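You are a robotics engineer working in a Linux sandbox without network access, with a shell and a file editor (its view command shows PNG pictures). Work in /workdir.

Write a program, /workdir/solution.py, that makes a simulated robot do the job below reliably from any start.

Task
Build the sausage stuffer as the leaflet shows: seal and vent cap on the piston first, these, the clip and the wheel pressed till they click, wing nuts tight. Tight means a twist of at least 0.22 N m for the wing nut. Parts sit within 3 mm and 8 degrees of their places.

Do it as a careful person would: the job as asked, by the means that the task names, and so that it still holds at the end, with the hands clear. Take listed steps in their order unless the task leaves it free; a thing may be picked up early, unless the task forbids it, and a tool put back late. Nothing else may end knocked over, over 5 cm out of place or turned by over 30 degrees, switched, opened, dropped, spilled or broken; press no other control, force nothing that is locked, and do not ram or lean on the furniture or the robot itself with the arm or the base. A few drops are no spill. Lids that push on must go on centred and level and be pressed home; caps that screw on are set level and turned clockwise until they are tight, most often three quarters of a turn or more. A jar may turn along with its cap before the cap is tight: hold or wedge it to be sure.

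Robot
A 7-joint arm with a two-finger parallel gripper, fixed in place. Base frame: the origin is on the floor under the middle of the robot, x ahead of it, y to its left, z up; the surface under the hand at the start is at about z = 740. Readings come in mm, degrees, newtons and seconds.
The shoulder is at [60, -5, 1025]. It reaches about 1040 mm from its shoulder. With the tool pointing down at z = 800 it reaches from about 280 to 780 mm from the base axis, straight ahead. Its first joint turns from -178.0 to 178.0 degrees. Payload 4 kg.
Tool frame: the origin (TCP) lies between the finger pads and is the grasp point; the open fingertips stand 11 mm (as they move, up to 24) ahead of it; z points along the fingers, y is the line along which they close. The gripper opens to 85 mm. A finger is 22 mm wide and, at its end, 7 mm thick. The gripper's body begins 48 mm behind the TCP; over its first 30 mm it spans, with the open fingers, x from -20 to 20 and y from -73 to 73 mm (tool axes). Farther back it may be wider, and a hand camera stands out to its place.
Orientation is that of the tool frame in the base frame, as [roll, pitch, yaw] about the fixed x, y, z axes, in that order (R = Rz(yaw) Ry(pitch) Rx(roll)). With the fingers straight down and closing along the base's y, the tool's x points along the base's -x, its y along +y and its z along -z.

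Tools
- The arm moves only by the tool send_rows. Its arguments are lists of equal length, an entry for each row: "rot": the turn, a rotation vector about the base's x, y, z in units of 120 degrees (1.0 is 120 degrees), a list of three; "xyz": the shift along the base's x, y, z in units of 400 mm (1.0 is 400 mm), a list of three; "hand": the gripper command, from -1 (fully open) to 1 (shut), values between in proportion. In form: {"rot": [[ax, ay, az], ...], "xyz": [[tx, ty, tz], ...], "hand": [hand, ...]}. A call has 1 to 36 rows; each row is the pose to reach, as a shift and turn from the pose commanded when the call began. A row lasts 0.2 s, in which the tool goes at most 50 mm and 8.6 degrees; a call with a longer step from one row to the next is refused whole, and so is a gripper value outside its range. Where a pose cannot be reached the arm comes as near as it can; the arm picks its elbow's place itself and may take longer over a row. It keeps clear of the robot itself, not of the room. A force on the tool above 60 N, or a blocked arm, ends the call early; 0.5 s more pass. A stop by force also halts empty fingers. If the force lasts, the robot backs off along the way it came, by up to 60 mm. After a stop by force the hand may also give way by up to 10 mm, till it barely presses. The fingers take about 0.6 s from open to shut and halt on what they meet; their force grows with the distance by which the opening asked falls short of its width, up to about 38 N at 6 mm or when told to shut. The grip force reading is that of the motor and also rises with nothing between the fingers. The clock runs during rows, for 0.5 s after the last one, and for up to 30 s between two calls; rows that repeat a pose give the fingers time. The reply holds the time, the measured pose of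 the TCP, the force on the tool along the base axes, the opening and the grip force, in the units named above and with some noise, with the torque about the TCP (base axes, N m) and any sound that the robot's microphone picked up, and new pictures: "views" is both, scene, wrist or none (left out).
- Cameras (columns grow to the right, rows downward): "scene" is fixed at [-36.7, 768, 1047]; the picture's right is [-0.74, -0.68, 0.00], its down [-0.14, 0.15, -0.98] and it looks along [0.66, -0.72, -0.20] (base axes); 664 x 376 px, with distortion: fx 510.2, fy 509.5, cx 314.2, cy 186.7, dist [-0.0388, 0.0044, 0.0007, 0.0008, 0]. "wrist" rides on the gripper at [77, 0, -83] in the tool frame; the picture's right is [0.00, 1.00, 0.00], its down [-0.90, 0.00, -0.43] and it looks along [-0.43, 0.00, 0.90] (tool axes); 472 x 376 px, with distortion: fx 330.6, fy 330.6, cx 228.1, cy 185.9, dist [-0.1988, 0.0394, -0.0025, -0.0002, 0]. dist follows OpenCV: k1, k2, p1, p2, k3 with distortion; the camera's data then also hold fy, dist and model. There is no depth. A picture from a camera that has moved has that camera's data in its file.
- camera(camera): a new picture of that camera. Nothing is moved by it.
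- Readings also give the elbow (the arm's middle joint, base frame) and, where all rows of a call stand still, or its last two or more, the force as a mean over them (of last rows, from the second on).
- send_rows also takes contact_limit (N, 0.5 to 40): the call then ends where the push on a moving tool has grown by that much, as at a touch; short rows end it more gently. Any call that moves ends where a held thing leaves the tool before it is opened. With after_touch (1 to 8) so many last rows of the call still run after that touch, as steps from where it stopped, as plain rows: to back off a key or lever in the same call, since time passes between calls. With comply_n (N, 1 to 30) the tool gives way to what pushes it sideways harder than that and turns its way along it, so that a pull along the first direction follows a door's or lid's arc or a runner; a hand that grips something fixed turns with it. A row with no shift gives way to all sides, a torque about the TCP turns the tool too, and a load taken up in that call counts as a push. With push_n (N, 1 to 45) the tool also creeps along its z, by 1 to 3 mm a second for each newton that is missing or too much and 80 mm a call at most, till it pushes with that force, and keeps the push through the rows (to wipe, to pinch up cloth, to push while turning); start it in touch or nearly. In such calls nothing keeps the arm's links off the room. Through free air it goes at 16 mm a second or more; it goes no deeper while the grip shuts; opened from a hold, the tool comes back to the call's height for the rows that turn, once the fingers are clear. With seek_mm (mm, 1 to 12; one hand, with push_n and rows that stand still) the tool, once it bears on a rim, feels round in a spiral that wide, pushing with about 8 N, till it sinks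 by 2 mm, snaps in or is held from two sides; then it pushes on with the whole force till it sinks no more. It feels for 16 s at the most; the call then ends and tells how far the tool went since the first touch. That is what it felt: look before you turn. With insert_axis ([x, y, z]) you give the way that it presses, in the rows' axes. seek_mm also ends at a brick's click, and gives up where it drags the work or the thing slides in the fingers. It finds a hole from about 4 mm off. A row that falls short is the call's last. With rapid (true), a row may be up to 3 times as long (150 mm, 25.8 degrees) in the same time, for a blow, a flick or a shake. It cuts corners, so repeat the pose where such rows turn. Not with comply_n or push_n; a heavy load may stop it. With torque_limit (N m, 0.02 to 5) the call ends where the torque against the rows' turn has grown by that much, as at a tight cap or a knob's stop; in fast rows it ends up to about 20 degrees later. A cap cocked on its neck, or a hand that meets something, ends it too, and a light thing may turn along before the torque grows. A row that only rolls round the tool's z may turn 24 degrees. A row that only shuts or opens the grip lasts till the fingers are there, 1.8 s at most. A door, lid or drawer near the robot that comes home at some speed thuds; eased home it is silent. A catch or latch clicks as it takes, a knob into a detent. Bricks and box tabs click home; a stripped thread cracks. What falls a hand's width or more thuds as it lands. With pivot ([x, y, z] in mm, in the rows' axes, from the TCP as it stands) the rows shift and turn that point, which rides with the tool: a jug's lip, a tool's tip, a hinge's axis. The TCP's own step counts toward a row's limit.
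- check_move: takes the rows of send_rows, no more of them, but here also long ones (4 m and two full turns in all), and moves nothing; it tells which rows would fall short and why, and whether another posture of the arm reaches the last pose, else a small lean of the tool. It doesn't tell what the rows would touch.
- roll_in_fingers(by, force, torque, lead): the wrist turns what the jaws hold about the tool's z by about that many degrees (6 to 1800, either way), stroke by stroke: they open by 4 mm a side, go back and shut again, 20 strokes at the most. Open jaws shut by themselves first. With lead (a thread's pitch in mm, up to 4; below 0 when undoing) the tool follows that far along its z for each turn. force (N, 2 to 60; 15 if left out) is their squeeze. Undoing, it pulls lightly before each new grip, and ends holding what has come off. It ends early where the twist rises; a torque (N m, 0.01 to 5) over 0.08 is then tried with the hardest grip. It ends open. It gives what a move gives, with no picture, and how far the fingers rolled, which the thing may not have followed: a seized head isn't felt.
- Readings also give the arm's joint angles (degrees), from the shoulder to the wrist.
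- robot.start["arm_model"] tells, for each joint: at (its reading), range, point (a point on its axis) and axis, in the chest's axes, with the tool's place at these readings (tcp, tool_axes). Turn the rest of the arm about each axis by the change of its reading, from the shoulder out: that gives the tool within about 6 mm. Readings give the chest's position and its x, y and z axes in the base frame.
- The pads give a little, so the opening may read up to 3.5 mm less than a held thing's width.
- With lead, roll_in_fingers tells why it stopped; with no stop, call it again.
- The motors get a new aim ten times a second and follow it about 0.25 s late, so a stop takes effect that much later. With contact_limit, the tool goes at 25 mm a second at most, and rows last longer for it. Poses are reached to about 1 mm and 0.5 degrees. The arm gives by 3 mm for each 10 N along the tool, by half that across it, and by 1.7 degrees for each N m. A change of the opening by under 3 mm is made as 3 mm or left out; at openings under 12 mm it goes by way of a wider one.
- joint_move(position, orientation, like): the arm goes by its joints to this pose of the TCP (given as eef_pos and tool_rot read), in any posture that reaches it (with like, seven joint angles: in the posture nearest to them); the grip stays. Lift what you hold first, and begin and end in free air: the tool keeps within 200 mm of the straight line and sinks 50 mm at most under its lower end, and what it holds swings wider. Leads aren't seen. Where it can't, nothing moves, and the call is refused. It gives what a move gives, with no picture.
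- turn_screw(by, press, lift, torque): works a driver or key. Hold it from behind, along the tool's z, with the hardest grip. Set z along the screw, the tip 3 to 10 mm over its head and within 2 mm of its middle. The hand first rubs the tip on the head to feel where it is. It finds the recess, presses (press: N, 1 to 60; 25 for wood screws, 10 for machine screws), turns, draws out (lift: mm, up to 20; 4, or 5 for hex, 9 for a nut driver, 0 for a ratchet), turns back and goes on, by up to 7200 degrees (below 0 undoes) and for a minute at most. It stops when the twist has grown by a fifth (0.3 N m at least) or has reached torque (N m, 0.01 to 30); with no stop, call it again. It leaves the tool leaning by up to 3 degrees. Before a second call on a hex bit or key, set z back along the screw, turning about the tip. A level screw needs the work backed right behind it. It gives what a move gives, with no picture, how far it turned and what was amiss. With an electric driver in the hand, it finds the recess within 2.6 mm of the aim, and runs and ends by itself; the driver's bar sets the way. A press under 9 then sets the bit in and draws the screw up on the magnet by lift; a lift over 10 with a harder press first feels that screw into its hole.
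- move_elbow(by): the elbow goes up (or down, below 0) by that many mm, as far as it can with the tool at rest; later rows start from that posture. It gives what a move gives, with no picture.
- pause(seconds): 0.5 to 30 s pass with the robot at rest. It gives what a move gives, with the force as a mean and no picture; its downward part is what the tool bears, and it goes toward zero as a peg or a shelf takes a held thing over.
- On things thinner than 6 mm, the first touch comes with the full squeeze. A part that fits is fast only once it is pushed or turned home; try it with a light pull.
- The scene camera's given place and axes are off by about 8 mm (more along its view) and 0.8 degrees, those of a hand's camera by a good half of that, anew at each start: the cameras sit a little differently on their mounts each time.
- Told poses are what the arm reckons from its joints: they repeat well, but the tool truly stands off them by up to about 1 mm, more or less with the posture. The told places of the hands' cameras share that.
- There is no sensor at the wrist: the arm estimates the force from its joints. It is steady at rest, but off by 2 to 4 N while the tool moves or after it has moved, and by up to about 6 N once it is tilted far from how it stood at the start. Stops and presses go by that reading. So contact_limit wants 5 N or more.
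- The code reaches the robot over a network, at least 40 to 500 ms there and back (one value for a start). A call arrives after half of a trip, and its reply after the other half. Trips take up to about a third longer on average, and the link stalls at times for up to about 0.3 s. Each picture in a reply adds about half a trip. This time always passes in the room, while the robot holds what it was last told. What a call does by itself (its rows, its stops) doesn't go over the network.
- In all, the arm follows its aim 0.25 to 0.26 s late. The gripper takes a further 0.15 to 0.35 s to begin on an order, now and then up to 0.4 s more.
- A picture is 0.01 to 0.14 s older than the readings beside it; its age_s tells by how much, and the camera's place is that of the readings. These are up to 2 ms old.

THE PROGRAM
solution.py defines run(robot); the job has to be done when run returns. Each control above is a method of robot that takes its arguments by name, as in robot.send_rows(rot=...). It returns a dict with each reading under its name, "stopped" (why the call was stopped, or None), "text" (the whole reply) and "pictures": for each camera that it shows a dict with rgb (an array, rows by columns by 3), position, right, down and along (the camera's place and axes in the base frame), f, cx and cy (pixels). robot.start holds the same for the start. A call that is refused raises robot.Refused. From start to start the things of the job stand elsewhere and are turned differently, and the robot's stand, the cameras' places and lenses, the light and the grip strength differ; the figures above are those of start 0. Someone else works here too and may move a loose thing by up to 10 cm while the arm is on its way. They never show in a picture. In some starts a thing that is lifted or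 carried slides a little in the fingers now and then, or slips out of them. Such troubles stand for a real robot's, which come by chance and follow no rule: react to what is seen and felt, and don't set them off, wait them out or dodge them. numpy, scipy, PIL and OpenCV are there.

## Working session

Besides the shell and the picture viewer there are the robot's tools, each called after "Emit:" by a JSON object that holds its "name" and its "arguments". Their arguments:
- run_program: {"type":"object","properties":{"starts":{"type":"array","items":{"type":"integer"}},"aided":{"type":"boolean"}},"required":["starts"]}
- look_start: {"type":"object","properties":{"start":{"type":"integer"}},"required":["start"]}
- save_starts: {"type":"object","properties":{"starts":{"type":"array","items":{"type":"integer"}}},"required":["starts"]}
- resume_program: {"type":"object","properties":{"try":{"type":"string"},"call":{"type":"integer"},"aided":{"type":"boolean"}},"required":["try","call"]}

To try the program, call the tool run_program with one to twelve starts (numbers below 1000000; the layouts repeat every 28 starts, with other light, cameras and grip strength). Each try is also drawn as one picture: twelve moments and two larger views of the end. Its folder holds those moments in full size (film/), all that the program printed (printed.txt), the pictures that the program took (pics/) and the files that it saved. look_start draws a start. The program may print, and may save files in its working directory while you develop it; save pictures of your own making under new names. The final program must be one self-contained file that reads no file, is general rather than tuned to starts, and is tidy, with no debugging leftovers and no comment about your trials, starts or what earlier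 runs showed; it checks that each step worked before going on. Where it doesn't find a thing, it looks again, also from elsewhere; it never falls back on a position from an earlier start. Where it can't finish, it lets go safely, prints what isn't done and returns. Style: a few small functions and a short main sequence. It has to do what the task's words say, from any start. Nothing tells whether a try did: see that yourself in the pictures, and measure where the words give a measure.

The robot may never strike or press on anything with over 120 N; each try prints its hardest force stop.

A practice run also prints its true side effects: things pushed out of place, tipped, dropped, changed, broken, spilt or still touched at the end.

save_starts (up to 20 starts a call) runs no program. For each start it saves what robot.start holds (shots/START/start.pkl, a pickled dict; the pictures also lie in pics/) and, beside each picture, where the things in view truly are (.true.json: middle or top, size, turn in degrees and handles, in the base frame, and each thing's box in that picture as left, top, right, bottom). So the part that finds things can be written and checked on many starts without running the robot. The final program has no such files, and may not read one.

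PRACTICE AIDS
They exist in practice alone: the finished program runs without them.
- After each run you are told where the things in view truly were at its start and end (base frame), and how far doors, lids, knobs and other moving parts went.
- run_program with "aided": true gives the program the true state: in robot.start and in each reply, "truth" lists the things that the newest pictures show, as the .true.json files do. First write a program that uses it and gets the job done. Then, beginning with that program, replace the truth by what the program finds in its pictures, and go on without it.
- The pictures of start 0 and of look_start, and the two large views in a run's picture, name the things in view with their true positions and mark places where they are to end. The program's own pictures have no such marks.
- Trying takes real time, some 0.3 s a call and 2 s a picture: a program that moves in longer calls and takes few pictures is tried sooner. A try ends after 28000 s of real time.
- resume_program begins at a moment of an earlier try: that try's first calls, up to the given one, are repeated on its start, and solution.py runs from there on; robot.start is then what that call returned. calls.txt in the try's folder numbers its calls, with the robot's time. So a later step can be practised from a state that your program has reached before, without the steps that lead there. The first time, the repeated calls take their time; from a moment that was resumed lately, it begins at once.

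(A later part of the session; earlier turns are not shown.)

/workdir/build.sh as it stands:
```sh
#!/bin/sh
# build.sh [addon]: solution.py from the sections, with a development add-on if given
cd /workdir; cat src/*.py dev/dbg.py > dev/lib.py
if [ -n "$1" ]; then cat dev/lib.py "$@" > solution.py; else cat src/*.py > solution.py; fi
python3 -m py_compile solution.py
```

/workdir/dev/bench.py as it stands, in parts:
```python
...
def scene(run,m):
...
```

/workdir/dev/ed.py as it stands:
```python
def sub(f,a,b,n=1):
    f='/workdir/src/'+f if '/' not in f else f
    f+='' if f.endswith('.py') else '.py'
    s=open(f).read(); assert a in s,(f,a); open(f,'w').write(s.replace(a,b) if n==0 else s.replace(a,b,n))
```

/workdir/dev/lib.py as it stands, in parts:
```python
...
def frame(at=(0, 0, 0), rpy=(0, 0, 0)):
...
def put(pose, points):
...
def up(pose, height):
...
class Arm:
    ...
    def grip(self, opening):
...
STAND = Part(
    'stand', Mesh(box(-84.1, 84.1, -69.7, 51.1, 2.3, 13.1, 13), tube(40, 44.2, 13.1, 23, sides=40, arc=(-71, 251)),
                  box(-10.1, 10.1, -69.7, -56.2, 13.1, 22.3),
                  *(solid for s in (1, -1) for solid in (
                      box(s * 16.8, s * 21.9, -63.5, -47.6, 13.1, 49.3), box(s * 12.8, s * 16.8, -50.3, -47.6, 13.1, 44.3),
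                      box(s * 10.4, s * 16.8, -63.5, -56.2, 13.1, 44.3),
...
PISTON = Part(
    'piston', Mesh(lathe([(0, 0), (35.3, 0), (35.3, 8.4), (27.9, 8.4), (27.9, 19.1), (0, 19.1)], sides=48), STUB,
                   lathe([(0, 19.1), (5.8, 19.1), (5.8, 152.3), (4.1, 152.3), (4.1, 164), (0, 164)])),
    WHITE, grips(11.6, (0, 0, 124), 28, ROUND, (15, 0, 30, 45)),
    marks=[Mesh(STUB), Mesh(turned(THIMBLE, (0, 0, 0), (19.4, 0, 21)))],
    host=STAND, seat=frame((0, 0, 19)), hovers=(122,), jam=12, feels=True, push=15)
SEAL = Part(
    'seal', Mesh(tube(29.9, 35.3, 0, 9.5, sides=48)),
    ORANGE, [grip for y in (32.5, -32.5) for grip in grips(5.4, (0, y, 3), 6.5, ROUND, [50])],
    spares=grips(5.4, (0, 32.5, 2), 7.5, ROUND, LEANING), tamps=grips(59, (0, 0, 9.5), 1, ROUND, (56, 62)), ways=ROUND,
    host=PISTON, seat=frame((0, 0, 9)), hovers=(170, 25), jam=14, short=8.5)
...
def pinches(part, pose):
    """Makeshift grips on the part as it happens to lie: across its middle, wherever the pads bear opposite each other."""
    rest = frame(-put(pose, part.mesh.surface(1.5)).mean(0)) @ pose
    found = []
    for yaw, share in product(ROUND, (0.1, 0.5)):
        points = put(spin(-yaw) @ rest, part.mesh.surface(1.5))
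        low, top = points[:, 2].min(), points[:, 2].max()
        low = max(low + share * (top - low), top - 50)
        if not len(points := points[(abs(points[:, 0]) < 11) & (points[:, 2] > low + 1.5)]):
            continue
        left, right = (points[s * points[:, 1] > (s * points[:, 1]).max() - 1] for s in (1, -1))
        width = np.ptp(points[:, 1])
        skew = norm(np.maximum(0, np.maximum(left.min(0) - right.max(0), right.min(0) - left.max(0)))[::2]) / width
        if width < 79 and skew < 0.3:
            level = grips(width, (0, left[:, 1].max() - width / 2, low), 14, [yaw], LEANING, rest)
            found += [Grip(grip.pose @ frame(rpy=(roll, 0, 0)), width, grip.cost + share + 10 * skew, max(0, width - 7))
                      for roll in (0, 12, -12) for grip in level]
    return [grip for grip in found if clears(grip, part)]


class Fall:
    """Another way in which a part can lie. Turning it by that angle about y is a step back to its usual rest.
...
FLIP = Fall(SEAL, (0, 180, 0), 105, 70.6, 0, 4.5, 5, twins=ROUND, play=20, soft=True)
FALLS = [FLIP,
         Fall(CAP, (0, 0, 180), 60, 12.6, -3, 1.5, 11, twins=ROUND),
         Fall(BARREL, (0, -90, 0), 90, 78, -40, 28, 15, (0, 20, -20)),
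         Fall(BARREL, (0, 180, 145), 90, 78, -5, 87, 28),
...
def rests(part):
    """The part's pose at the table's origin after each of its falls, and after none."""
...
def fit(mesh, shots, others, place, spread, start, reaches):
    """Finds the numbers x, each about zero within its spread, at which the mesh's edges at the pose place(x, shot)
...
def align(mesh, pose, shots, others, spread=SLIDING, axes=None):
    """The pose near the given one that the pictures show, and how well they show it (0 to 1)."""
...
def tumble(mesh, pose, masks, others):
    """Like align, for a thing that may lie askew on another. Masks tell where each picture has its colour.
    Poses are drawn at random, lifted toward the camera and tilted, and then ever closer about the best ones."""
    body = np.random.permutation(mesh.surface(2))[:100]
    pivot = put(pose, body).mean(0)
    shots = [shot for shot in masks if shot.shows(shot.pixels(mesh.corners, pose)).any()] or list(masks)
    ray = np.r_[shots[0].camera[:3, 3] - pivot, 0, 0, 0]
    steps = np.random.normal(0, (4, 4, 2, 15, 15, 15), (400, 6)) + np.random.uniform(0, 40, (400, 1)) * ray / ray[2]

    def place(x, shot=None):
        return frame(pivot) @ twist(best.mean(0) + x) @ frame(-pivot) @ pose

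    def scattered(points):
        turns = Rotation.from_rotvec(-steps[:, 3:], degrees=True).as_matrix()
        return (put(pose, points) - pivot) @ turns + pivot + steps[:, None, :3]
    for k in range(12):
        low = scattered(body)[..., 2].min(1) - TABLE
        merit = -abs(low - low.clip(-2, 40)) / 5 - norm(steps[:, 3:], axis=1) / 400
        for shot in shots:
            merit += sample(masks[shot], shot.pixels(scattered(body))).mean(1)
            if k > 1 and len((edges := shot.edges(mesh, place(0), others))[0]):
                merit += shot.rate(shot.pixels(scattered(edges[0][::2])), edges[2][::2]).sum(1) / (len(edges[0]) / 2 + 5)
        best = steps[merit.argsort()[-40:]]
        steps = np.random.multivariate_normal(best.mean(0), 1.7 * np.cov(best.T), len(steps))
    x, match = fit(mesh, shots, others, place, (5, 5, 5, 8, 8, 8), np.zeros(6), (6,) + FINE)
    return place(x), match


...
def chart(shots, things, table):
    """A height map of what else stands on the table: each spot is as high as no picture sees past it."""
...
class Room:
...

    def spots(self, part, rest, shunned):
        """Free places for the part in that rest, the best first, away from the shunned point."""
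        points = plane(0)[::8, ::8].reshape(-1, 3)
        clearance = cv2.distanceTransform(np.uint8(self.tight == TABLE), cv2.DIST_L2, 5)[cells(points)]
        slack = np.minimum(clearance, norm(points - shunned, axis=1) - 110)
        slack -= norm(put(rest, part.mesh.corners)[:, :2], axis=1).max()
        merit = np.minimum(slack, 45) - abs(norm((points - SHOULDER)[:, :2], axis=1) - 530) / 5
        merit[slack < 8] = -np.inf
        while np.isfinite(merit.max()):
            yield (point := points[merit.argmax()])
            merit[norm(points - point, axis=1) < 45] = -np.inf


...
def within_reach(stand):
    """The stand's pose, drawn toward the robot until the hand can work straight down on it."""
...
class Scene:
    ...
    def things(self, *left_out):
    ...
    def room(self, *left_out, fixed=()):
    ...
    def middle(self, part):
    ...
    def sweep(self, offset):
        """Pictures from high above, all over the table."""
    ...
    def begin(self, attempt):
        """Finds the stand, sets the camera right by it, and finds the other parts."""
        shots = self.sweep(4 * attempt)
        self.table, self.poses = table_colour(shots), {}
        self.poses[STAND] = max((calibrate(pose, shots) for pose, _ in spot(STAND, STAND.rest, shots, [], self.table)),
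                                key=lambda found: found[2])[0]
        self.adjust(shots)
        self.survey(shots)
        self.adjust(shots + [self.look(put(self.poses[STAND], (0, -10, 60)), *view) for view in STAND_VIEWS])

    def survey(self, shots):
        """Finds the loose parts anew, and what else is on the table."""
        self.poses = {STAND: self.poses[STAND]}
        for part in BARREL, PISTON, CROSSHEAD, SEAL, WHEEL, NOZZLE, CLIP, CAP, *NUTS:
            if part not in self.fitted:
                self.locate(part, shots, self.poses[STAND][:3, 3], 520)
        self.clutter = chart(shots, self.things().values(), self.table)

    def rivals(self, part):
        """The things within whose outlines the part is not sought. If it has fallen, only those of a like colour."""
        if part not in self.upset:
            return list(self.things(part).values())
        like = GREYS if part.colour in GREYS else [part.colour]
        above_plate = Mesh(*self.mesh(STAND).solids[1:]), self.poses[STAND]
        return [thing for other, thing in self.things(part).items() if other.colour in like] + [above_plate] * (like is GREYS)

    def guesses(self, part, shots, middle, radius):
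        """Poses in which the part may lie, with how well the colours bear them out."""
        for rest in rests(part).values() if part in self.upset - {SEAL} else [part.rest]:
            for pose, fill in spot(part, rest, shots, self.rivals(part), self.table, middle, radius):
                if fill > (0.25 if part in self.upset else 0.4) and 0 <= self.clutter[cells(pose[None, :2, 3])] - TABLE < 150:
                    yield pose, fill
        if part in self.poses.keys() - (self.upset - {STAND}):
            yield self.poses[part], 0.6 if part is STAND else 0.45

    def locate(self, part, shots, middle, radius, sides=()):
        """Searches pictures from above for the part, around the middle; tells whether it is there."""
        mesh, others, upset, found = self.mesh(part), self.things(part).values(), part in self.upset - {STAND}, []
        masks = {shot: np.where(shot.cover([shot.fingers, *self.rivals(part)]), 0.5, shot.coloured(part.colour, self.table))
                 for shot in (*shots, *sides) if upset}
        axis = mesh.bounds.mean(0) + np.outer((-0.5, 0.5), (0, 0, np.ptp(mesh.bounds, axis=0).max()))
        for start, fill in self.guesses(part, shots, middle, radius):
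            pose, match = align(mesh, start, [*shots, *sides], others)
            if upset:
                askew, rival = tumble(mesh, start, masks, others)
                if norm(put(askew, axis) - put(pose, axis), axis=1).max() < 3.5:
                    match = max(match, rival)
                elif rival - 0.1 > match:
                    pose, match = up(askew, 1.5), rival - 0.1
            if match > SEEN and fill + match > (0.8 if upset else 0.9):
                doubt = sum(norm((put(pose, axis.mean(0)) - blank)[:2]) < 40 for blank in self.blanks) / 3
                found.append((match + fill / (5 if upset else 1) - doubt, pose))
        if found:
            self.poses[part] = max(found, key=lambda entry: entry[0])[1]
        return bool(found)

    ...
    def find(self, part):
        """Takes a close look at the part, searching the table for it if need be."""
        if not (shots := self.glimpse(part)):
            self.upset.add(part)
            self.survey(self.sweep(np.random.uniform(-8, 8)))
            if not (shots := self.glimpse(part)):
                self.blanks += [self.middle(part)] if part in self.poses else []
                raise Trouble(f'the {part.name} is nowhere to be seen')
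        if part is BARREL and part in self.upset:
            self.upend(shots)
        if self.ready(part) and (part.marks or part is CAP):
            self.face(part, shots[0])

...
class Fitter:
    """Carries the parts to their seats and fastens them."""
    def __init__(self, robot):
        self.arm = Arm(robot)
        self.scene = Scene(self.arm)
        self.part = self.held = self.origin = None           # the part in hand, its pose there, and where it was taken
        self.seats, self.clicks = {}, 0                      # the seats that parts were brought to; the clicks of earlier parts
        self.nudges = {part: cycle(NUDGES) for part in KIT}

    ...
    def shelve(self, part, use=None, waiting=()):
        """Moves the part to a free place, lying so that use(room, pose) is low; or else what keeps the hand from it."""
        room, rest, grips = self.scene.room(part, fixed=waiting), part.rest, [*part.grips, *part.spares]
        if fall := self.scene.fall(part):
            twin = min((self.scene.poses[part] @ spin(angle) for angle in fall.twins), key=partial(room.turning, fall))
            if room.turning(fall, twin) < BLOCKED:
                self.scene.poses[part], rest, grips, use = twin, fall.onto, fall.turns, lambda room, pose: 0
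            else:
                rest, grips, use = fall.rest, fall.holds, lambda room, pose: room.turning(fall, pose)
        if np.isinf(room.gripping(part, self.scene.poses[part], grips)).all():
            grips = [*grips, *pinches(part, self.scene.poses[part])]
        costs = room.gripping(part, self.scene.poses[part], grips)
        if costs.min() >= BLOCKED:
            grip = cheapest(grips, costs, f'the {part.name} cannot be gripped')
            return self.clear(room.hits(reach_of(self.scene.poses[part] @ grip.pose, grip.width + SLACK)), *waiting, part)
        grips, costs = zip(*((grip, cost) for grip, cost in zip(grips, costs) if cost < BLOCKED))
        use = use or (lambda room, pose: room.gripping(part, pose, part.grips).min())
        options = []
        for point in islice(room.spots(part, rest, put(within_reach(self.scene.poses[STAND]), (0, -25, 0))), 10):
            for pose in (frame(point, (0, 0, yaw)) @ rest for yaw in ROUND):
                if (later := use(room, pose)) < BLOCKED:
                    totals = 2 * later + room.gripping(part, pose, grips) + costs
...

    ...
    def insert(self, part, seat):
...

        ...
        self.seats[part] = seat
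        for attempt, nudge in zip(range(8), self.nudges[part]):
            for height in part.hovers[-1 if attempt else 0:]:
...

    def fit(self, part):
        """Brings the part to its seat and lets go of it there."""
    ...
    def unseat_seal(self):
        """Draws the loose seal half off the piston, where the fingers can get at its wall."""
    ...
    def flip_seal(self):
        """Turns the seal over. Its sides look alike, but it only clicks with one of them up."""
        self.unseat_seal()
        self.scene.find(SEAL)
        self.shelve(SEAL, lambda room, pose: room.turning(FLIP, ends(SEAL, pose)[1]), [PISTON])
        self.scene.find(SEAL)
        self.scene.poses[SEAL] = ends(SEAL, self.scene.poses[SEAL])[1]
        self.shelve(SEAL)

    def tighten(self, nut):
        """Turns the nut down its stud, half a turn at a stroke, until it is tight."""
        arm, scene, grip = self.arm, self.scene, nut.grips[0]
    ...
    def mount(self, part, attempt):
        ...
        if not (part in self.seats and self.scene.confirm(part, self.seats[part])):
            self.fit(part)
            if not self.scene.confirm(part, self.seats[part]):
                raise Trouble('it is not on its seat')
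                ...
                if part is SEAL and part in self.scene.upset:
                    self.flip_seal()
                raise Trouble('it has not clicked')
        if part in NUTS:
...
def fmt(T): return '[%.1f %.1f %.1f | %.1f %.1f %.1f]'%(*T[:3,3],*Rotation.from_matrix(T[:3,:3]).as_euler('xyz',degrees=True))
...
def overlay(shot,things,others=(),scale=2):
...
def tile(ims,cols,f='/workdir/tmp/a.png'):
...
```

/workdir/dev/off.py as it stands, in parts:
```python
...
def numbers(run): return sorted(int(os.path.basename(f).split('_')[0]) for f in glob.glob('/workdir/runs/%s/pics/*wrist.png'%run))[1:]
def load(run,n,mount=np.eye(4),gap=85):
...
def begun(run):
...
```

View /workdir/tmp/a.png

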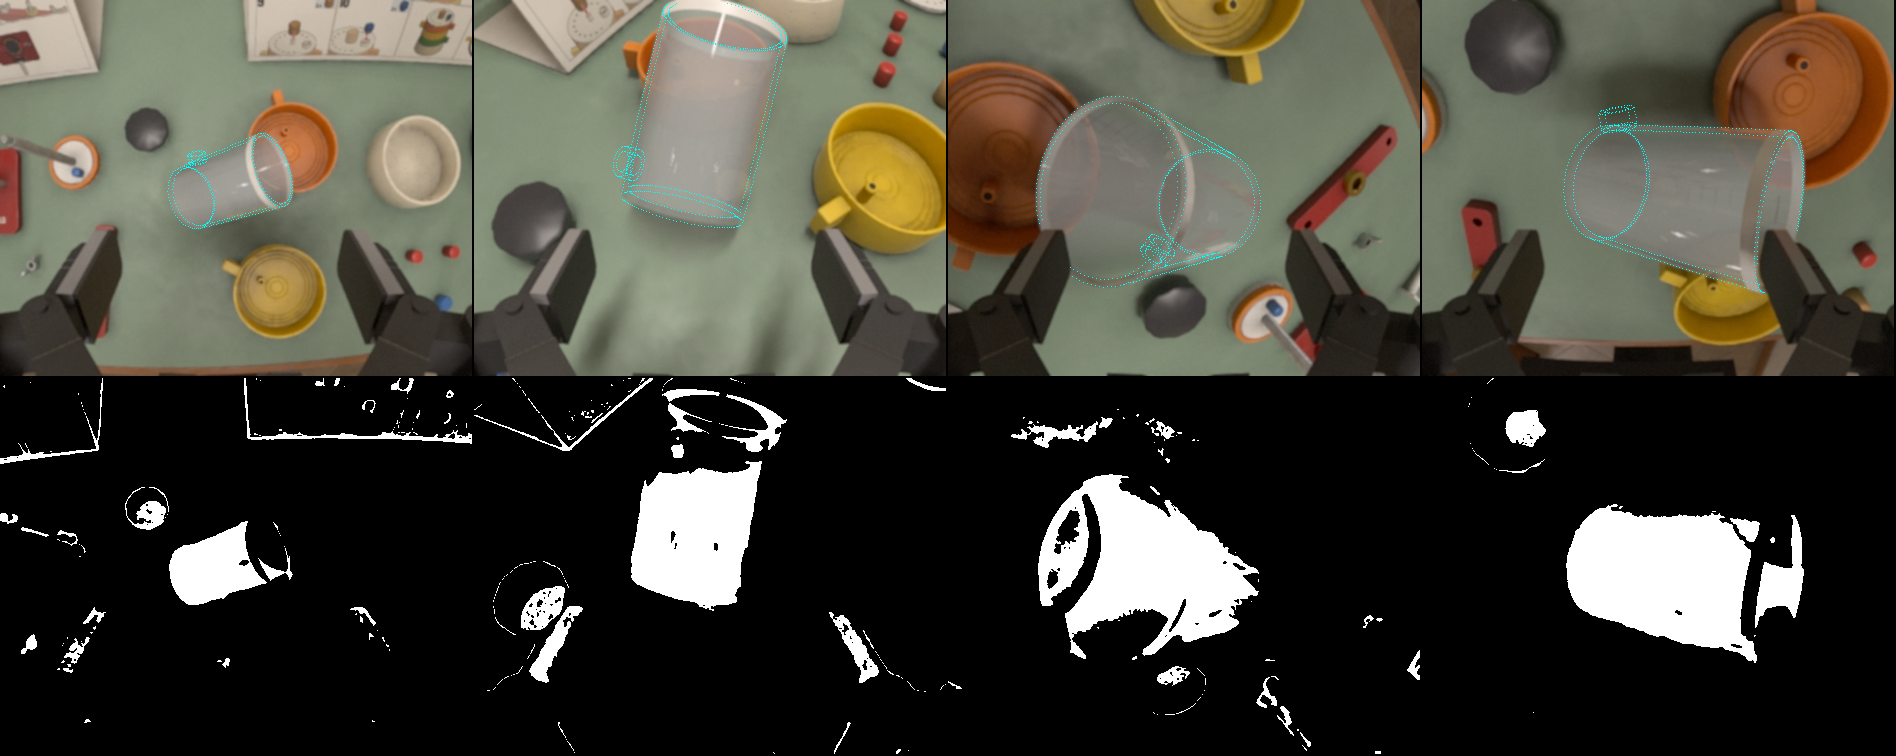

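```bash
cd /workdir; cat > dev/e_.py <<'E'
from ed import sub
sub('g_scene','''            pose, match = align(mesh, start, [*shots, *sides], others)
            if upset:''','''            (pose, match), doubt = align(mesh, start, [*shots, *sides], others), 0
            if upset:''')
sub('g_scene','''                    pose, match = up(askew, 1.5), rival - 0.1
''','''                    pose, match, doubt = up(askew, 1.5), rival, 0.1
''')
sub('g_scene','doubt = sum(norm(','doubt += sum(norm(')
sub('g_scene','''        """Finds the loose parts anew, and what else is on the table."""''','''        """Finds the loose parts anew."""''')
sub('g_scene','''        self.clutter = chart(shots, self.things().values(), self.table)

    def rivals''','''
    def rivals''')
sub('g_scene','''        self.survey(shots)
''','''        self.survey(shots)
        self.clutter = chart(shots, self.things().values(), self.table)
''')
sub('g_scene','''            self.survey(self.sweep(np.random.uniform(-8, 8)))''','''            self.survey(views := self.sweep(np.random.uniform(-8, 8)))''')
sub('g_scene','''is nowhere to be seen')
''','''is nowhere to be seen')
            self.clutter = chart(views, self.things().values(), self.table)
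''')
sub('g_scene','''        for rest in rests(part).values() if part in self.upset - {SEAL} else [part.rest]:
''','''        for rest in [rest for fall, rest in rests(part).items() if not fall or part in self.upset and fall is not FLIP]:
''')
sub('c_parts','''FALLS = [FLIP,
''','''FALLS = [FLIP,
         Fall(SEAL, (0, -90, 0), 70, 70.6, 0, 28, 14, (0, 25, -25), play=20, soft=True),
''')
sub('c_parts','if width < 79 and skew < 0.3:','if width < (20 if part is SEAL else 79) and skew < 0.3:')
sub('h_fitter','''        self.unseat_seal()
        self.scene.find(SEAL)
''','''        self.scene.find(SEAL)
''')
sub('h_fitter','''        self.shelve(SEAL)

''','''        self.shelve(SEAL)
        self.inverted = False

''')
sub('h_fitter','''            self.fit(part)
''','''            if self.inverted:
                self.flip_seal()
            self.fit(part)
''')
sub('h_fitter','''                    self.flip_seal()
                raise''','''                    self.unseat_seal()
                    self.inverted = True
                raise''')
sub('h_fitter','''        self.nudges = {''','''        self.inverted = False                                # whether the seal is taken to lie upside down
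        self.nudges = {''')
sub('i_main','range(8)','range(12)')
sub('f_plan','''    def spots(self, part, rest, shunned):
        """Free places for the part in that rest, the best first, away from the shunned point."""''','''    def spots(self, part, rest, near, shunned):
        """Free places for the part in that rest, the best first: near one point and away from another."""''')
sub('f_plan','''- 530) / 5
''','''- 530) / 5 - norm(points - near, axis=1) / 15
''')
sub('h_fitter','''        options = []
        for point in islice(room.spots(part, rest, put(within_reach(self.scene.poses[STAND]), (0, -25, 0))), 10):''','''        options, site = [], put(within_reach(self.scene.poses[STAND]), (0, -25, 0))
        for point in islice(room.spots(part, rest, self.scene.middle(part), site), 10):''')
E
cd dev; python3 e_.py; cd ..; ./build.sh; cat > dev/o5.py <<'E'
from off import *
import lib
sc=begun('057_start129'); sc.upset.add(SEAL); sc.poses[PISTON]=frame((657,-31,740))
print(numbers(sc.run)[80:110])
S=[load(sc.run,n,sc.mount) for n in (613,617)]; mid=np.array([611,158,765.]); ims=[]
for s in S:
    sc.poses.pop(SEAL,None); r=sc.locate(SEAL,[s],mid,130); print(r,r and fmt(sc.poses[SEAL]),r and put(sc.poses[SEAL],(0,0,4.7)))
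    ims.append(overlay(s,[(SEAL.mesh,sc.poses[SEAL])] if r else [],scale=1))
r=sc.locate(SEAL,S[:1],mid,130,S[1:]); print(r,r and fmt(sc.poses[SEAL]),r and put(sc.poses[SEAL],(0,0,4.7)))
tile(ims,4)
f=Fitter.__new__(Fitter); f.scene=sc
def pick(part,grip): f.g=grip; T=sc.poses[part]@grip.pose; print('pick',part.name,grip.width,fmt(T))
def sd(pose): T=pose@f.g.pose; print('down',fmt(pose),fmt(T))
f.pick,f.set_down=pick,sd; f.shelve(SEAL)
E
cd dev; export OMP_NUM_THREADS=1 OPENBLAS_NUM_THREADS=1; python3 o5.py; python3 b5.py - all
```

```text
[600, 607, 613, 617, 620, 623, 626, 629, 632, 635, 638, 641, 644, 648, 653, 660, 665, 670, 677, 684, 687, 690, 694, 697, 700, 703, 706, 709, 713, 718]
False False False
True [611.9 160.2 779.1 | -53.0 -64.9 137.4] [611.203246   155.67680544 780.29542244]
False False False
Still running in the background as job /tmp/bash_jobs.1000/bc59b372e55a (pid 14680).Traceback (most recent call last):
  File "/workdir/dev/o5.py", line 14, in <module>
    f.pick,f.set_down=pick,sd; f.shelve(SEAL)
                               ~~~~~~~~^^^^^^
  File "/workdir/dev/lib.py", line 1283, in shelve
    grip = cheapest(grips, costs, f'the {part.name} cannot be gripped')
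  File "/workdir/dev/lib.py", line 944, in cheapest
    raise Trouble(complaint)
lib.Trouble: the seal cannot be gripped
```

```bash
tail -20 /tmp/bash_jobs.1000/bc59b372e55a/stdout; cd /workdir; ./build.sh dev/log.py
```

```text
[600, 607, 613, 617, 620, 623, 626, 629, 632, 635, 638, 641, 644, 648, 653, 660, 665, 670, 677, 684, 687, 690, 694, 697, 700, 703, 706, 709, 713, 718]
False False False
True [611.9 160.2 779.1 | -53.0 -64.9 137.4] [611.203246   155.67680544 780.29542244]
False False False
51/0 24 wing nut 764.0 0 (44 0) (56 98)
51/0 38 crosshead 754.0 90 (1 0) (7 0)
notflat ('051_start0', 45) clip (2.1 7.9)
51/0 45 clip 748.0 90 (43 0) (2 8)
notflat ('051_start18', 33) wheel (2.4 0.0)
51/21 26 vent cap 748.0 180 None None
51/21 33 clip 755.0 14 (110 13) (13 153)
51/4 47 vent cap 773.0 89 (25 89) (25 89)
42/12 33 wing nut 750.0 0 None None
right/none/wrong/first-missed [np.int64(81), 2, 4, np.int64(5)] cpu 13.4 max 61.7
```

Emit:
{"name": "run_program", "arguments": {"starts": [110,111,114,115,125,126,127,128,129,130,22,25], "aided": true}}

```text
start 110: the program ran to its end; ended at 1802 s after 826 calls; force stops 0; side effects: none; picture: runs/061_start110/film.png
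truly, at the start (base frame, mm): stuffer stand middle [570.0, 300.0, 824.0], turned -89.0 degrees; stuffer barrel middle [591.0, 490.0, 797.0], turned -57.0 degrees; stuffing nozzle middle [427.0, 413.0, 751.0], turned -110.0 degrees; stuffer piston middle [598.0, 112.0, 822.0], turned -136.0 degrees; stuffer crosshead middle [480.0, 113.0, 751.0], turned -132.0 degrees; nozzle clip middle [361.0, 498.0, 748.0], turned 38.0 degrees; piston seal middle [501.0, 567.0, 745.0], turned -25.0 degrees; vent cap middle [576.0, 20.0, 746.0], turned -162.0 degrees; wing nut middle [363.0, 310.0, 750.0], turned 101.0 degrees; wing nut middle [359.0, 84.0, 750.0], turned 71.0 degrees; hand wheel middle [706.0, 20.0, 752.0], turned 103.0 degrees; yellow sprouting tier middle [431.0, -134.0, 761.0], turned 61.0 degrees
truly, at the end (base frame, mm): stuffer stand middle [570.0, 300.0, 824.0], turned -89.0 degrees; stuffer barrel middle [573.0, 301.0, 811.0], turned -89.0 degrees; stuffing nozzle middle [492.0, 299.0, 771.0], turned -89.0 degrees; stuffer piston middle [578.0, 301.0, 841.0], turned -87.0 degrees; stuffer crosshead middle [579.0, 301.0, 893.0], turned -89.0 degrees; nozzle clip middle [523.0, 299.0, 788.0], turned -89.0 degrees; piston seal middle [578.0, 301.0, 773.0], turned -56.0 degrees; vent cap middle [579.0, 281.0, 787.0], turned -76.0 degrees; wing nut middle [580.0, 238.0, 906.0], turned 8.0 degrees; wing nut middle [578.0, 362.0, 906.0], turned 98.0 degrees; hand wheel middle [578.0, 301.0, 924.0], turned 152.0 degrees; leaflet middle [818.0, 303.0, 873.0], turned -89.0 degrees
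Trying to fit the vent cap: it is not on its seat.
The sausage stuffer is built.

start 111: the program ran to its end; ended at 1740 s after 929 calls; force stops 0; side effects: none; picture: runs/061_start111/film.png
truly, at the start (base frame, mm): stuffer stand middle [612.0, 355.0, 824.0], turned -99.0 degrees; stuffer barrel middle [660.0, 596.0, 797.0], turned -72.0 degrees; stuffing nozzle middle [438.0, 423.0, 751.0], turned -68.0 degrees; stuffer piston middle [434.0, 281.0, 822.0], turned -147.0 degrees; stuffer crosshead middle [443.0, 119.0, 751.0], turned 120.0 degrees; nozzle clip middle [443.0, 605.0, 748.0], turned -110.0 degrees; piston seal middle [492.0, 540.0, 745.0], turned -42.0 degrees; vent cap middle [585.0, 94.0, 746.0], turned -16.0 degrees; wing nut middle [401.0, 509.0, 750.0], turned 56.0 degrees; wing nut middle [361.0, 437.0, 750.0], turned -59.0 degrees; hand wheel middle [678.0, 123.0, 752.0], turned -102.0 degrees; yellow sprouting tier middle [466.0, -98.0, 761.0], turned 61.0 degrees; orange sprouting tier middle [641.0, -123.0, 761.0], turned 11.0 degrees
truly, at the end (base frame, mm): stuffer stand middle [576.0, 334.0, 824.0], turned -93.0 degrees; stuffer barrel middle [580.0, 334.0, 811.0], turned -94.0 degrees; stuffing nozzle middle [498.0, 340.0, 771.0], turned -93.0 degrees; stuffer piston middle [585.0, 333.0, 841.0], turned -94.0 degrees; stuffer crosshead middle [585.0, 333.0, 893.0], turned -94.0 degrees; nozzle clip middle [530.0, 337.0, 788.0], turned -94.0 degrees; piston seal middle [585.0, 333.0, 773.0], turned -45.0 degrees; vent cap middle [584.0, 314.0, 787.0], turned -123.0 degrees; wing nut middle [582.0, 272.0, 906.0], turned 10.0 degrees; wing nut middle [589.0, 396.0, 906.0], turned -165.0 degrees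; hand wheel middle [585.0, 333.0, 924.0], turned -143.0 degrees; leaflet middle [854.0, 339.0, 873.0], turned -89.0 degrees
Trying to fit the seal: it slipped out of the fingers.
The sausage stuffer is built.

start 114: the program ran to its end; ended at 5403 s after 2500 calls; force stops 0; side effects: none; picture: runs/061_start114/film.png
truly, at the start (base frame, mm): stuffer stand middle [570.0, 229.0, 824.0], turned -89.0 degrees; stuffer barrel middle [622.0, 481.0, 797.0], turned -168.0 degrees; stuffing nozzle middle [434.0, 299.0, 751.0], turned -60.0 degrees; stuffer piston middle [665.0, -61.0, 822.0], turned -70.0 degrees; stuffer crosshead middle [477.0, 76.0, 751.0], turned 160.0 degrees; nozzle clip middle [345.0, 500.0, 748.0], turned 170.0 degrees; piston seal middle [463.0, 414.0, 745.0], turned 154.0 degrees; vent cap middle [352.0, 53.0, 746.0], turned 95.0 degrees; wing nut middle [395.0, -58.0, 750.0], turned 76.0 degrees; wing nut middle [341.0, 221.0, 750.0], turned -134.0 degrees; hand wheel middle [550.0, -95.0, 752.0], turned 28.0 degrees; leaflet middle [818.0, 233.0, 873.0], turned -89.0 degrees
truly, at the end (base frame, mm): stuffer stand middle [570.0, 229.0, 824.0], turned -89.0 degrees; stuffer barrel middle [573.0, 229.0, 811.0], turned -88.0 degrees; stuffing nozzle middle [492.0, 228.0, 771.0], turned -89.0 degrees; stuffer piston middle [578.0, 229.0, 841.0], turned -90.0 degrees; stuffer crosshead middle [578.0, 230.0, 893.0], turned -89.0 degrees; nozzle clip middle [524.0, 228.0, 788.0], turned 91.0 degrees; piston seal middle [578.0, 229.0, 773.0], turned 34.0 degrees; vent cap middle [578.0, 209.0, 787.0], turned -108.0 degrees; wing nut middle [580.0, 167.0, 906.0], turned 16.0 degrees; wing nut middle [578.0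, 291.0, 907.0], turned -41.0 degrees; hand wheel middle [550.0, -95.0, 752.0], turned 28.0 degrees; leaflet middle [818.0, 233.0, 873.0], turned -89.0 degrees
Trying to fit the seal: it slipped out of the fingers.
Trying to fit the seal: the seal keeps lying the wrong way.
Trying to fit the seal: the seal keeps lying the wrong way.
Trying to fit the seal: it slipped out of the fingers.
Trying to fit the seal: the seal cannot be gripped.
cut at the call limit

start 115: the program ran to its end; ended at 1556 s after 840 calls; force stops 0; side effects: none; picture: runs/061_start115/film.png
truly, at the start (base frame, mm): stuffer stand middle [606.0, 264.0, 824.0], turned -89.0 degrees; stuffer barrel middle [588.0, 437.0, 797.0], turned -29.0 degrees; stuffing nozzle middle [459.0, 368.0, 751.0], turned -95.0 degrees; stuffer piston middle [658.0, 76.0, 822.0], turned -151.0 degrees; stuffer crosshead middle [503.0, 89.0, 751.0], turned 54.0 degrees; nozzle clip middle [673.0, 508.0, 748.0], turned -167.0 degrees; piston seal middle [411.0, 469.0, 745.0], turned -8.0 degrees; vent cap middle [386.0, -56.0, 746.0], turned 164.0 degrees; wing nut middle [378.0, 223.0, 750.0], turned -104.0 degrees; wing nut middle [412.0, 167.0, 750.0], turned 107.0 degrees; hand wheel middle [531.0, -10.0, 752.0], turned 39.0 degrees; yellow sprouting tier middle [466.0, -169.0, 761.0], turned 61.0 degrees; orange sprouting tier middle [641.0, -193.0, 761.0], turned 11.0 degrees; siphon cap middle [488.0, -307.0, 751.0], turned -89.0 degrees; wooden lid knob middle [418.0, -323.0, 754.0], turned -89.0 degrees; sprouter catch bowl middle [614.0, -365.0, 765.0], turned -89.0 degrees
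truly, at the end (base frame, mm): stuffer stand middle [605.0, 265.0, 824.0], turned -89.0 degrees; stuffer barrel middle [610.0, 265.0, 811.0], turned -89.0 degrees; stuffing nozzle middle [527.0, 264.0, 771.0], turned -89.0 degrees; stuffer piston middle [615.0, 266.0, 841.0], turned -89.0 degrees; stuffer crosshead middle [615.0, 265.0, 893.0], turned 91.0 degrees; nozzle clip middle [559.0, 264.0, 788.0], turned -90.0 degrees; piston seal middle [615.0, 266.0, 773.0], turned 17.0 degrees; vent cap middle [615.0, 247.0, 787.0], turned -92.0 degrees; wing nut middle [614.0, 327.0, 906.0], turned -79.0 degrees; wing nut middle [615.0, 203.0, 906.0], turned 15.0 degrees; hand wheel middle [615.0, 266.0, 924.0], turned 133.0 degrees; leaflet middle [853.0, 268.0, 873.0], turned -89.0 degrees
Trying to fit the clip: it slipped out of the fingers.
The sausage stuffer is built.

start 125: the program ran to its end; ended at 2083 s after 942 calls; force stops 0; side effects: none; picture: runs/061_start125/film.png
truly, at the start (base frame, mm): stuffer stand middle [676.0, 335.0, 824.0], turned -89.0 degrees; stuffer barrel middle [475.0, 519.0, 797.0], turned 113.0 degrees; stuffing nozzle middle [574.0, 465.0, 751.0], turned -85.0 degrees; stuffer piston middle [623.0, 49.0, 822.0], turned 27.0 degrees; stuffer crosshead middle [563.0, 187.0, 751.0], turned 176.0 degrees; nozzle clip middle [492.0, 409.0, 748.0], turned -102.0 degrees; piston seal middle [632.0, 588.0, 745.0], turned -40.0 degrees; vent cap middle [454.0, 286.0, 746.0], turned -75.0 degrees; wing nut middle [496.0, 319.0, 750.0], turned 117.0 degrees; wing nut middle [505.0, 84.0, 750.0], turned -17.0 degrees; hand wheel middle [719.0, 119.0, 752.0], turned -30.0 degrees
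truly, at the end (base frame, mm): stuffer stand middle [608.0, 300.0, 824.0], turned -88.0 degrees; stuffer barrel middle [611.0, 300.0, 811.0], turned -88.0 degrees; stuffing nozzle middle [530.0, 297.0, 771.0], turned -88.0 degrees; stuffer piston middle [616.0, 300.0, 841.0], turned -88.0 degrees; stuffer crosshead middle [616.0, 301.0, 893.0], turned -88.0 degrees; nozzle clip middle [561.0, 298.0, 788.0], turned -88.0 degrees; piston seal middle [616.0, 300.0, 773.0], turned 130.0 degrees; wing nut middle [615.0, 362.0, 906.0], turned 91.0 degrees; wing nut middle [619.0, 238.0, 906.0], turned 98.0 degrees; hand wheel middle [616.0, 300.0, 924.0], turned -30.0 degrees; leaflet middle [924.0, 339.0, 873.0], turned -89.0 degrees
Trying to fit the piston: it slipped out of the fingers.
The sausage stuffer is built.

start 126: the program ran to its end; ended at 1481 s after 797 calls; force stops 0; side effects: none; picture: runs/061_start126/film.png
truly, at the start (base frame, mm): stuffer stand middle [610.0, 423.0, 824.0], turned -71.0 degrees; stuffer barrel middle [593.0, 664.0, 797.0], turned 161.0 degrees; stuffing nozzle middle [423.0, 405.0, 751.0], turned -109.0 degrees; stuffer piston middle [619.0, 216.0, 822.0], turned -145.0 degrees; stuffer crosshead middle [478.0, 193.0, 751.0], turned -5.0 degrees; nozzle clip middle [388.0, 587.0, 748.0], turned -42.0 degrees; piston seal middle [428.0, 686.0, 745.0], turned -139.0 degrees; vent cap middle [548.0, 291.0, 746.0], turned 12.0 degrees; wing nut middle [484.0, 563.0, 750.0], turned 158.0 degrees; wing nut middle [727.0, 182.0, 750.0], turned -83.0 degrees; hand wheel middle [679.0, 137.0, 752.0], turned -127.0 degrees
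truly, at the end (base frame, mm): stuffer stand middle [554.0, 376.0, 824.0], turned -70.0 degrees; stuffer barrel middle [556.0, 377.0, 811.0], turned -71.0 degrees; stuffing nozzle middle [480.0, 350.0, 771.0], turned -70.0 degrees; stuffer piston middle [561.0, 379.0, 841.0], turned -69.0 degrees; stuffer crosshead middle [562.0, 379.0, 893.0], turned -70.0 degrees; nozzle clip middle [510.0, 361.0, 788.0], turned -70.0 degrees; piston seal middle [561.0, 379.0, 773.0], turned -128.0 degrees; vent cap middle [568.0, 361.0, 787.0], turned -35.0 degrees; wing nut middle [541.0, 438.0, 906.0], turned 108.0 degrees; wing nut middle [583.0, 321.0, 906.0], turned 13.0 degrees; hand wheel middle [561.0, 379.0, 924.0], turned 150.0 degrees; leaflet middle [853.0, 410.0, 873.0], turned -89.0 degrees
The sausage stuffer is built.

start 127: the program ran to its end; ended at 1909 s after 913 calls; force stops 0; side effects: none; picture: runs/061_start127/film.png
truly, at the start (base frame, mm): stuffer stand middle [570.0, 371.0, 824.0], turned -89.0 degrees; stuffer barrel middle [588.0, 599.0, 797.0], turned 68.0 degrees; stuffing nozzle middle [415.0, 453.0, 751.0], turned -85.0 degrees; stuffer piston middle [596.0, 190.0, 822.0], turned -141.0 degrees; stuffer crosshead middle [436.0, 157.0, 751.0], turned 171.0 degrees; nozzle clip middle [350.0, 602.0, 748.0], turned -72.0 degrees; piston seal middle [450.0, 629.0, 745.0], turned -60.0 degrees; vent cap middle [521.0, 108.0, 746.0], turned 135.0 degrees; wing nut middle [377.0, 535.0, 750.0], turned -171.0 degrees; wing nut middle [457.0, 259.0, 750.0], turned 141.0 degrees; hand wheel middle [633.0, 88.0, 752.0], turned -150.0 degrees
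truly, at the end (base frame, mm): stuffer stand middle [557.0, 363.0, 824.0], turned -89.0 degrees; stuffer barrel middle [560.0, 363.0, 811.0], turned -90.0 degrees; stuffing nozzle middle [479.0, 361.0, 771.0], turned -89.0 degrees; stuffer piston middle [565.0, 362.0, 841.0], turned -87.0 degrees; stuffer crosshead middle [566.0, 363.0, 893.0], turned -89.0 degrees; nozzle clip middle [511.0, 362.0, 788.0], turned -89.0 degrees; piston seal middle [565.0, 362.0, 773.0], turned -75.0 degrees; vent cap middle [566.0, 343.0, 787.0], turned -48.0 degrees; wing nut middle [565.0, 425.0, 906.0], turned -94.0 degrees; wing nut middle [568.0, 301.0, 906.0], turned -79.0 degrees; hand wheel middle [565.0, 362.0, 924.0], turned -102.0 degrees; leaflet middle [818.0, 374.0, 873.0], turned -89.0 degrees
Trying to fit the clip: the fingers missed the clip.
Trying to fit the wing nut: it slipped out of the fingers.
Trying to fit the wing nut: it slipped out of the fingers.
The sausage stuffer is built.

start 128: the program ran to its end; ended at 1691 s after 878 calls; force stops 0; side effects: none; picture: runs/061_start128/film.png
truly, at the start (base frame, mm): stuffer stand middle [641.0, 300.0, 824.0], turned -89.0 degrees; stuffer barrel middle [724.0, 536.0, 797.0], turned -34.0 degrees; stuffing nozzle middle [495.0, 380.0, 751.0], turned -60.0 degrees; stuffer piston middle [717.0, 105.0, 822.0], turned -127.0 degrees; stuffer crosshead middle [496.0, 137.0, 751.0], turned 16.0 degrees; nozzle clip middle [448.0, 244.0, 748.0], turned -6.0 degrees; piston seal middle [498.0, 557.0, 745.0], turned -169.0 degrees; vent cap middle [619.0, 27.0, 746.0], turned 16.0 degrees; wing nut middle [402.0, 437.0, 750.0], turned 38.0 degrees; wing nut middle [411.0, 308.0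, 750.0], turned -176.0 degrees; hand wheel middle [446.0, -8.0, 752.0], turned 90.0 degrees
truly, at the end (base frame, mm): stuffer stand middle [613.0, 288.0, 824.0], turned -88.0 degrees; stuffer barrel middle [616.0, 288.0, 811.0], turned -86.0 degrees; stuffing nozzle middle [535.0, 285.0, 771.0], turned -88.0 degrees; stuffer piston middle [621.0, 288.0, 841.0], turned -88.0 degrees; stuffer crosshead middle [622.0, 288.0, 893.0], turned 92.0 degrees; nozzle clip middle [567.0, 286.0, 788.0], turned -88.0 degrees; piston seal middle [621.0, 288.0, 773.0], turned -156.0 degrees; vent cap middle [622.0, 269.0, 787.0], turned -123.0 degrees; wing nut middle [620.0, 350.0, 906.0], turned 101.0 degrees; wing nut middle [625.0, 226.0, 906.0], turned -81.0 degrees; hand wheel middle [621.0, 288.0, 924.0], turned 91.0 degrees; leaflet middle [889.0, 304.0, 873.0], turned -89.0 degrees
Trying to fit the barrel: it slipped out of the fingers.
Trying to fit the crosshead: the crosshead is not where it was.
The sausage stuffer is built.

start 129: the program ran to its end; ended at 1587 s after 780 calls; force stops 0; side effects: none; picture: runs/061_start129/film.png
truly, at the start (base frame, mm): stuffer stand middle [606.0, 194.0, 824.0], turned -89.0 degrees; stuffer barrel middle [634.0, 398.0, 797.0], turned -69.0 degrees; stuffing nozzle middle [411.0, 226.0, 751.0], turned -93.0 degrees; stuffer piston middle [650.0, -11.0, 822.0], turned -152.0 degrees; stuffer crosshead middle [437.0, 17.0, 751.0], turned -46.0 degrees; nozzle clip middle [395.0, 462.0, 748.0], turned -100.0 degrees; piston seal middle [483.0, 422.0, 745.0], turned -95.0 degrees; vent cap middle [358.0, 126.0, 746.0], turned -11.0 degrees; wing nut middle [475.0, 95.0, 750.0], turned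 -108.0 degrees; wing nut middle [391.0, 328.0, 750.0], turned 162.0 degrees; hand wheel middle [700.0, -118.0, 752.0], turned 58.0 degrees; yellow sprouting tier middle [466.0, -240.0, 761.0], turned 61.0 degrees
truly, at the end (base frame, mm): stuffer stand middle [606.0, 194.0, 824.0], turned -89.0 degrees; stuffer barrel middle [609.0, 193.0, 811.0], turned -90.0 degrees; stuffing nozzle middle [528.0, 193.0, 771.0], turned -89.0 degrees; stuffer piston middle [614.0, 193.0, 841.0], turned -88.0 degrees; stuffer crosshead middle [615.0, 193.0, 893.0], turned 91.0 degrees; nozzle clip middle [560.0, 193.0, 788.0], turned -90.0 degrees; piston seal middle [614.0, 193.0, 773.0], turned -32.0 degrees; vent cap middle [614.0, 174.0, 787.0], turned -85.0 degrees; wing nut middle [615.0, 256.0, 906.0], turned -166.0 degrees; wing nut middle [616.0, 132.0, 906.0], turned -97.0 degrees; hand wheel middle [614.0, 193.0, 924.0], turned 45.0 degrees; leaflet middle [853.0, 197.0, 873.0], turned -89.0 degrees
The sausage stuffer is built.

start 130: the program ran to its end; ended at 1871 s after 830 calls; force stops 0; side effects: none; picture: runs/061_start130/film.png
truly, at the start (base frame, mm): stuffer stand middle [535.0, 335.0, 824.0], turned -89.0 degrees; stuffer barrel middle [582.0, 550.0, 797.0], turned 58.0 degrees; stuffing nozzle middle [380.0, 411.0, 751.0], turned -80.0 degrees; stuffer piston middle [576.0, 176.0, 822.0], turned -149.0 degrees; stuffer crosshead middle [404.0, 175.0, 751.0], turned -147.0 degrees; nozzle clip middle [327.0, 235.0, 748.0], turned 20.0 degrees; piston seal middle [437.0, 564.0, 745.0], turned -135.0 degrees; vent cap middle [358.0, 326.0, 746.0], turned 94.0 degrees; wing nut middle [504.0, -1.0, 750.0], turned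 -14.0 degrees; wing nut middle [390.0, 274.0, 750.0], turned -50.0 degrees; hand wheel middle [463.0, 55.0, 752.0], turned 52.0 degrees; leaflet middle [783.0, 339.0, 873.0], turned -89.0 degrees
truly, at the end (base frame, mm): stuffer stand middle [535.0, 335.0, 824.0], turned -89.0 degrees; stuffer barrel middle [538.0, 335.0, 811.0], turned -89.0 degrees; stuffing nozzle middle [456.0, 334.0, 771.0], turned -89.0 degrees; stuffer piston middle [543.0, 334.0, 841.0], turned -89.0 degrees; stuffer crosshead middle [543.0, 335.0, 893.0], turned -89.0 degrees; nozzle clip middle [488.0, 334.0, 788.0], turned 91.0 degrees; piston seal middle [543.0, 334.0, 773.0], turned -141.0 degrees; vent cap middle [543.0, 315.0, 787.0], turned -88.0 degrees; wing nut middle [542.0, 397.0, 906.0], turned 95.0 degrees; wing nut middle [545.0, 273.0, 906.0], turned 87.0 degrees; hand wheel middle [543.0, 334.0, 924.0], turned -10.0 degrees; leaflet middle [783.0, 339.0, 873.0], turned -89.0 degrees
Trying to fit the wing nut: the fingers missed the wing nut.
Trying to fit the wheel: it slipped out of the fingers.
The sausage stuffer is built.

start 22: the program ran to its end; ended at 1660 s after 810 calls; force stops 0; side effects: none; picture: runs/061_start22/film.png
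truly, at the start (base frame, mm): stuffer stand middle [590.0, 256.0, 824.0], turned -88.0 degrees; stuffer barrel middle [649.0, 497.0, 797.0], turned 78.0 degrees; stuffing nozzle middle [469.0, 364.0, 751.0], turned -81.0 degrees; stuffer piston middle [647.0, 105.0, 822.0], turned -149.0 degrees; stuffer crosshead middle [572.0, 12.0, 751.0], turned 126.0 degrees; nozzle clip middle [500.0, 450.0, 748.0], turned -48.0 degrees; piston seal middle [416.0, 516.0, 745.0], turned -3.0 degrees; vent cap middle [500.0, 102.0, 746.0], turned 38.0 degrees; wing nut middle [371.0, 193.0, 750.0], turned -144.0 degrees; wing nut middle [464.0, 131.0, 750.0], turned 8.0 degrees; hand wheel middle [391.0, -23.0, 752.0], turned -20.0 degrees; yellow sprouting tier middle [466.0, -169.0, 761.0], turned 61.0 degrees; orange sprouting tier middle [641.0, -194.0, 761.0], turned 11.0 degrees; siphon cap middle [488.0, -308.0, 751.0], turned -89.0 degrees; wooden lid knob middle [418.0, -324.0, 754.0], turned -89.0 degrees
truly, at the end (base frame, mm): stuffer stand middle [591.0, 255.0, 824.0], turned -88.0 degrees; stuffer barrel middle [594.0, 255.0, 811.0], turned -87.0 degrees; stuffing nozzle middle [513.0, 253.0, 771.0], turned -88.0 degrees; stuffer piston middle [599.0, 255.0, 841.0], turned -87.0 degrees; stuffer crosshead middle [599.0, 255.0, 893.0], turned -88.0 degrees; nozzle clip middle [544.0, 254.0, 788.0], turned -88.0 degrees; piston seal middle [599.0, 255.0, 773.0], turned 29.0 degrees; wing nut middle [602.0, 194.0, 906.0], turned 101.0 degrees; wing nut middle [598.0, 317.0, 906.0], turned 7.0 degrees; hand wheel middle [599.0, 255.0, 924.0], turned 36.0 degrees; leaflet middle [854.0, 268.0, 873.0], turned -89.0 degrees
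The sausage stuffer is built.

start 25: the program ran to its end; ended at 1850 s after 1024 calls; force stops 0; side effects: none; picture: runs/061_start25/film.png
truly, at the start (base frame, mm): stuffer stand middle [712.0, 229.0, 824.0], turned -89.0 degrees; stuffer barrel middle [778.0, 442.0, 797.0], turned -58.0 degrees; stuffing nozzle middle [569.0, 324.0, 751.0], turned -97.0 degrees; stuffer piston middle [518.0, 187.0, 822.0], turned -28.0 degrees; stuffer crosshead middle [579.0, 55.0, 751.0], turned 46.0 degrees; nozzle clip middle [496.0, 491.0, 748.0], turned 93.0 degrees; piston seal middle [620.0, 460.0, 745.0], turned 74.0 degrees; vent cap middle [499.0, 362.0, 746.0], turned 167.0 degrees; wing nut middle [671.0, 377.0, 750.0], turned -116.0 degrees; wing nut middle [459.0, 33.0, 750.0], turned 51.0 degrees; hand wheel middle [772.0, -58.0, 752.0], turned 46.0 degrees
truly, at the end (base frame, mm): stuffer stand middle [644.0, 207.0, 824.0], turned -86.0 degrees; stuffer barrel middle [648.0, 207.0, 811.0], turned -86.0 degrees; stuffing nozzle middle [566.0, 201.0, 771.0], turned -86.0 degrees; stuffer piston middle [652.0, 207.0, 841.0], turned -85.0 degrees; stuffer crosshead middle [653.0, 207.0, 893.0], turned 94.0 degrees; nozzle clip middle [598.0, 204.0, 788.0], turned 94.0 degrees; piston seal middle [652.0, 207.0, 773.0], turned -43.0 degrees; wing nut middle [657.0, 146.0, 906.0], turned 11.0 degrees; wing nut middle [649.0, 270.0, 906.0], turned 95.0 degrees; hand wheel middle [652.0, 207.0, 924.0], turned 86.0 degrees; leaflet middle [960.0, 232.0, 873.0], turned -89.0 degrees
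Trying to fit the crosshead: it slipped out of the fingers.
The sausage stuffer is built.
```

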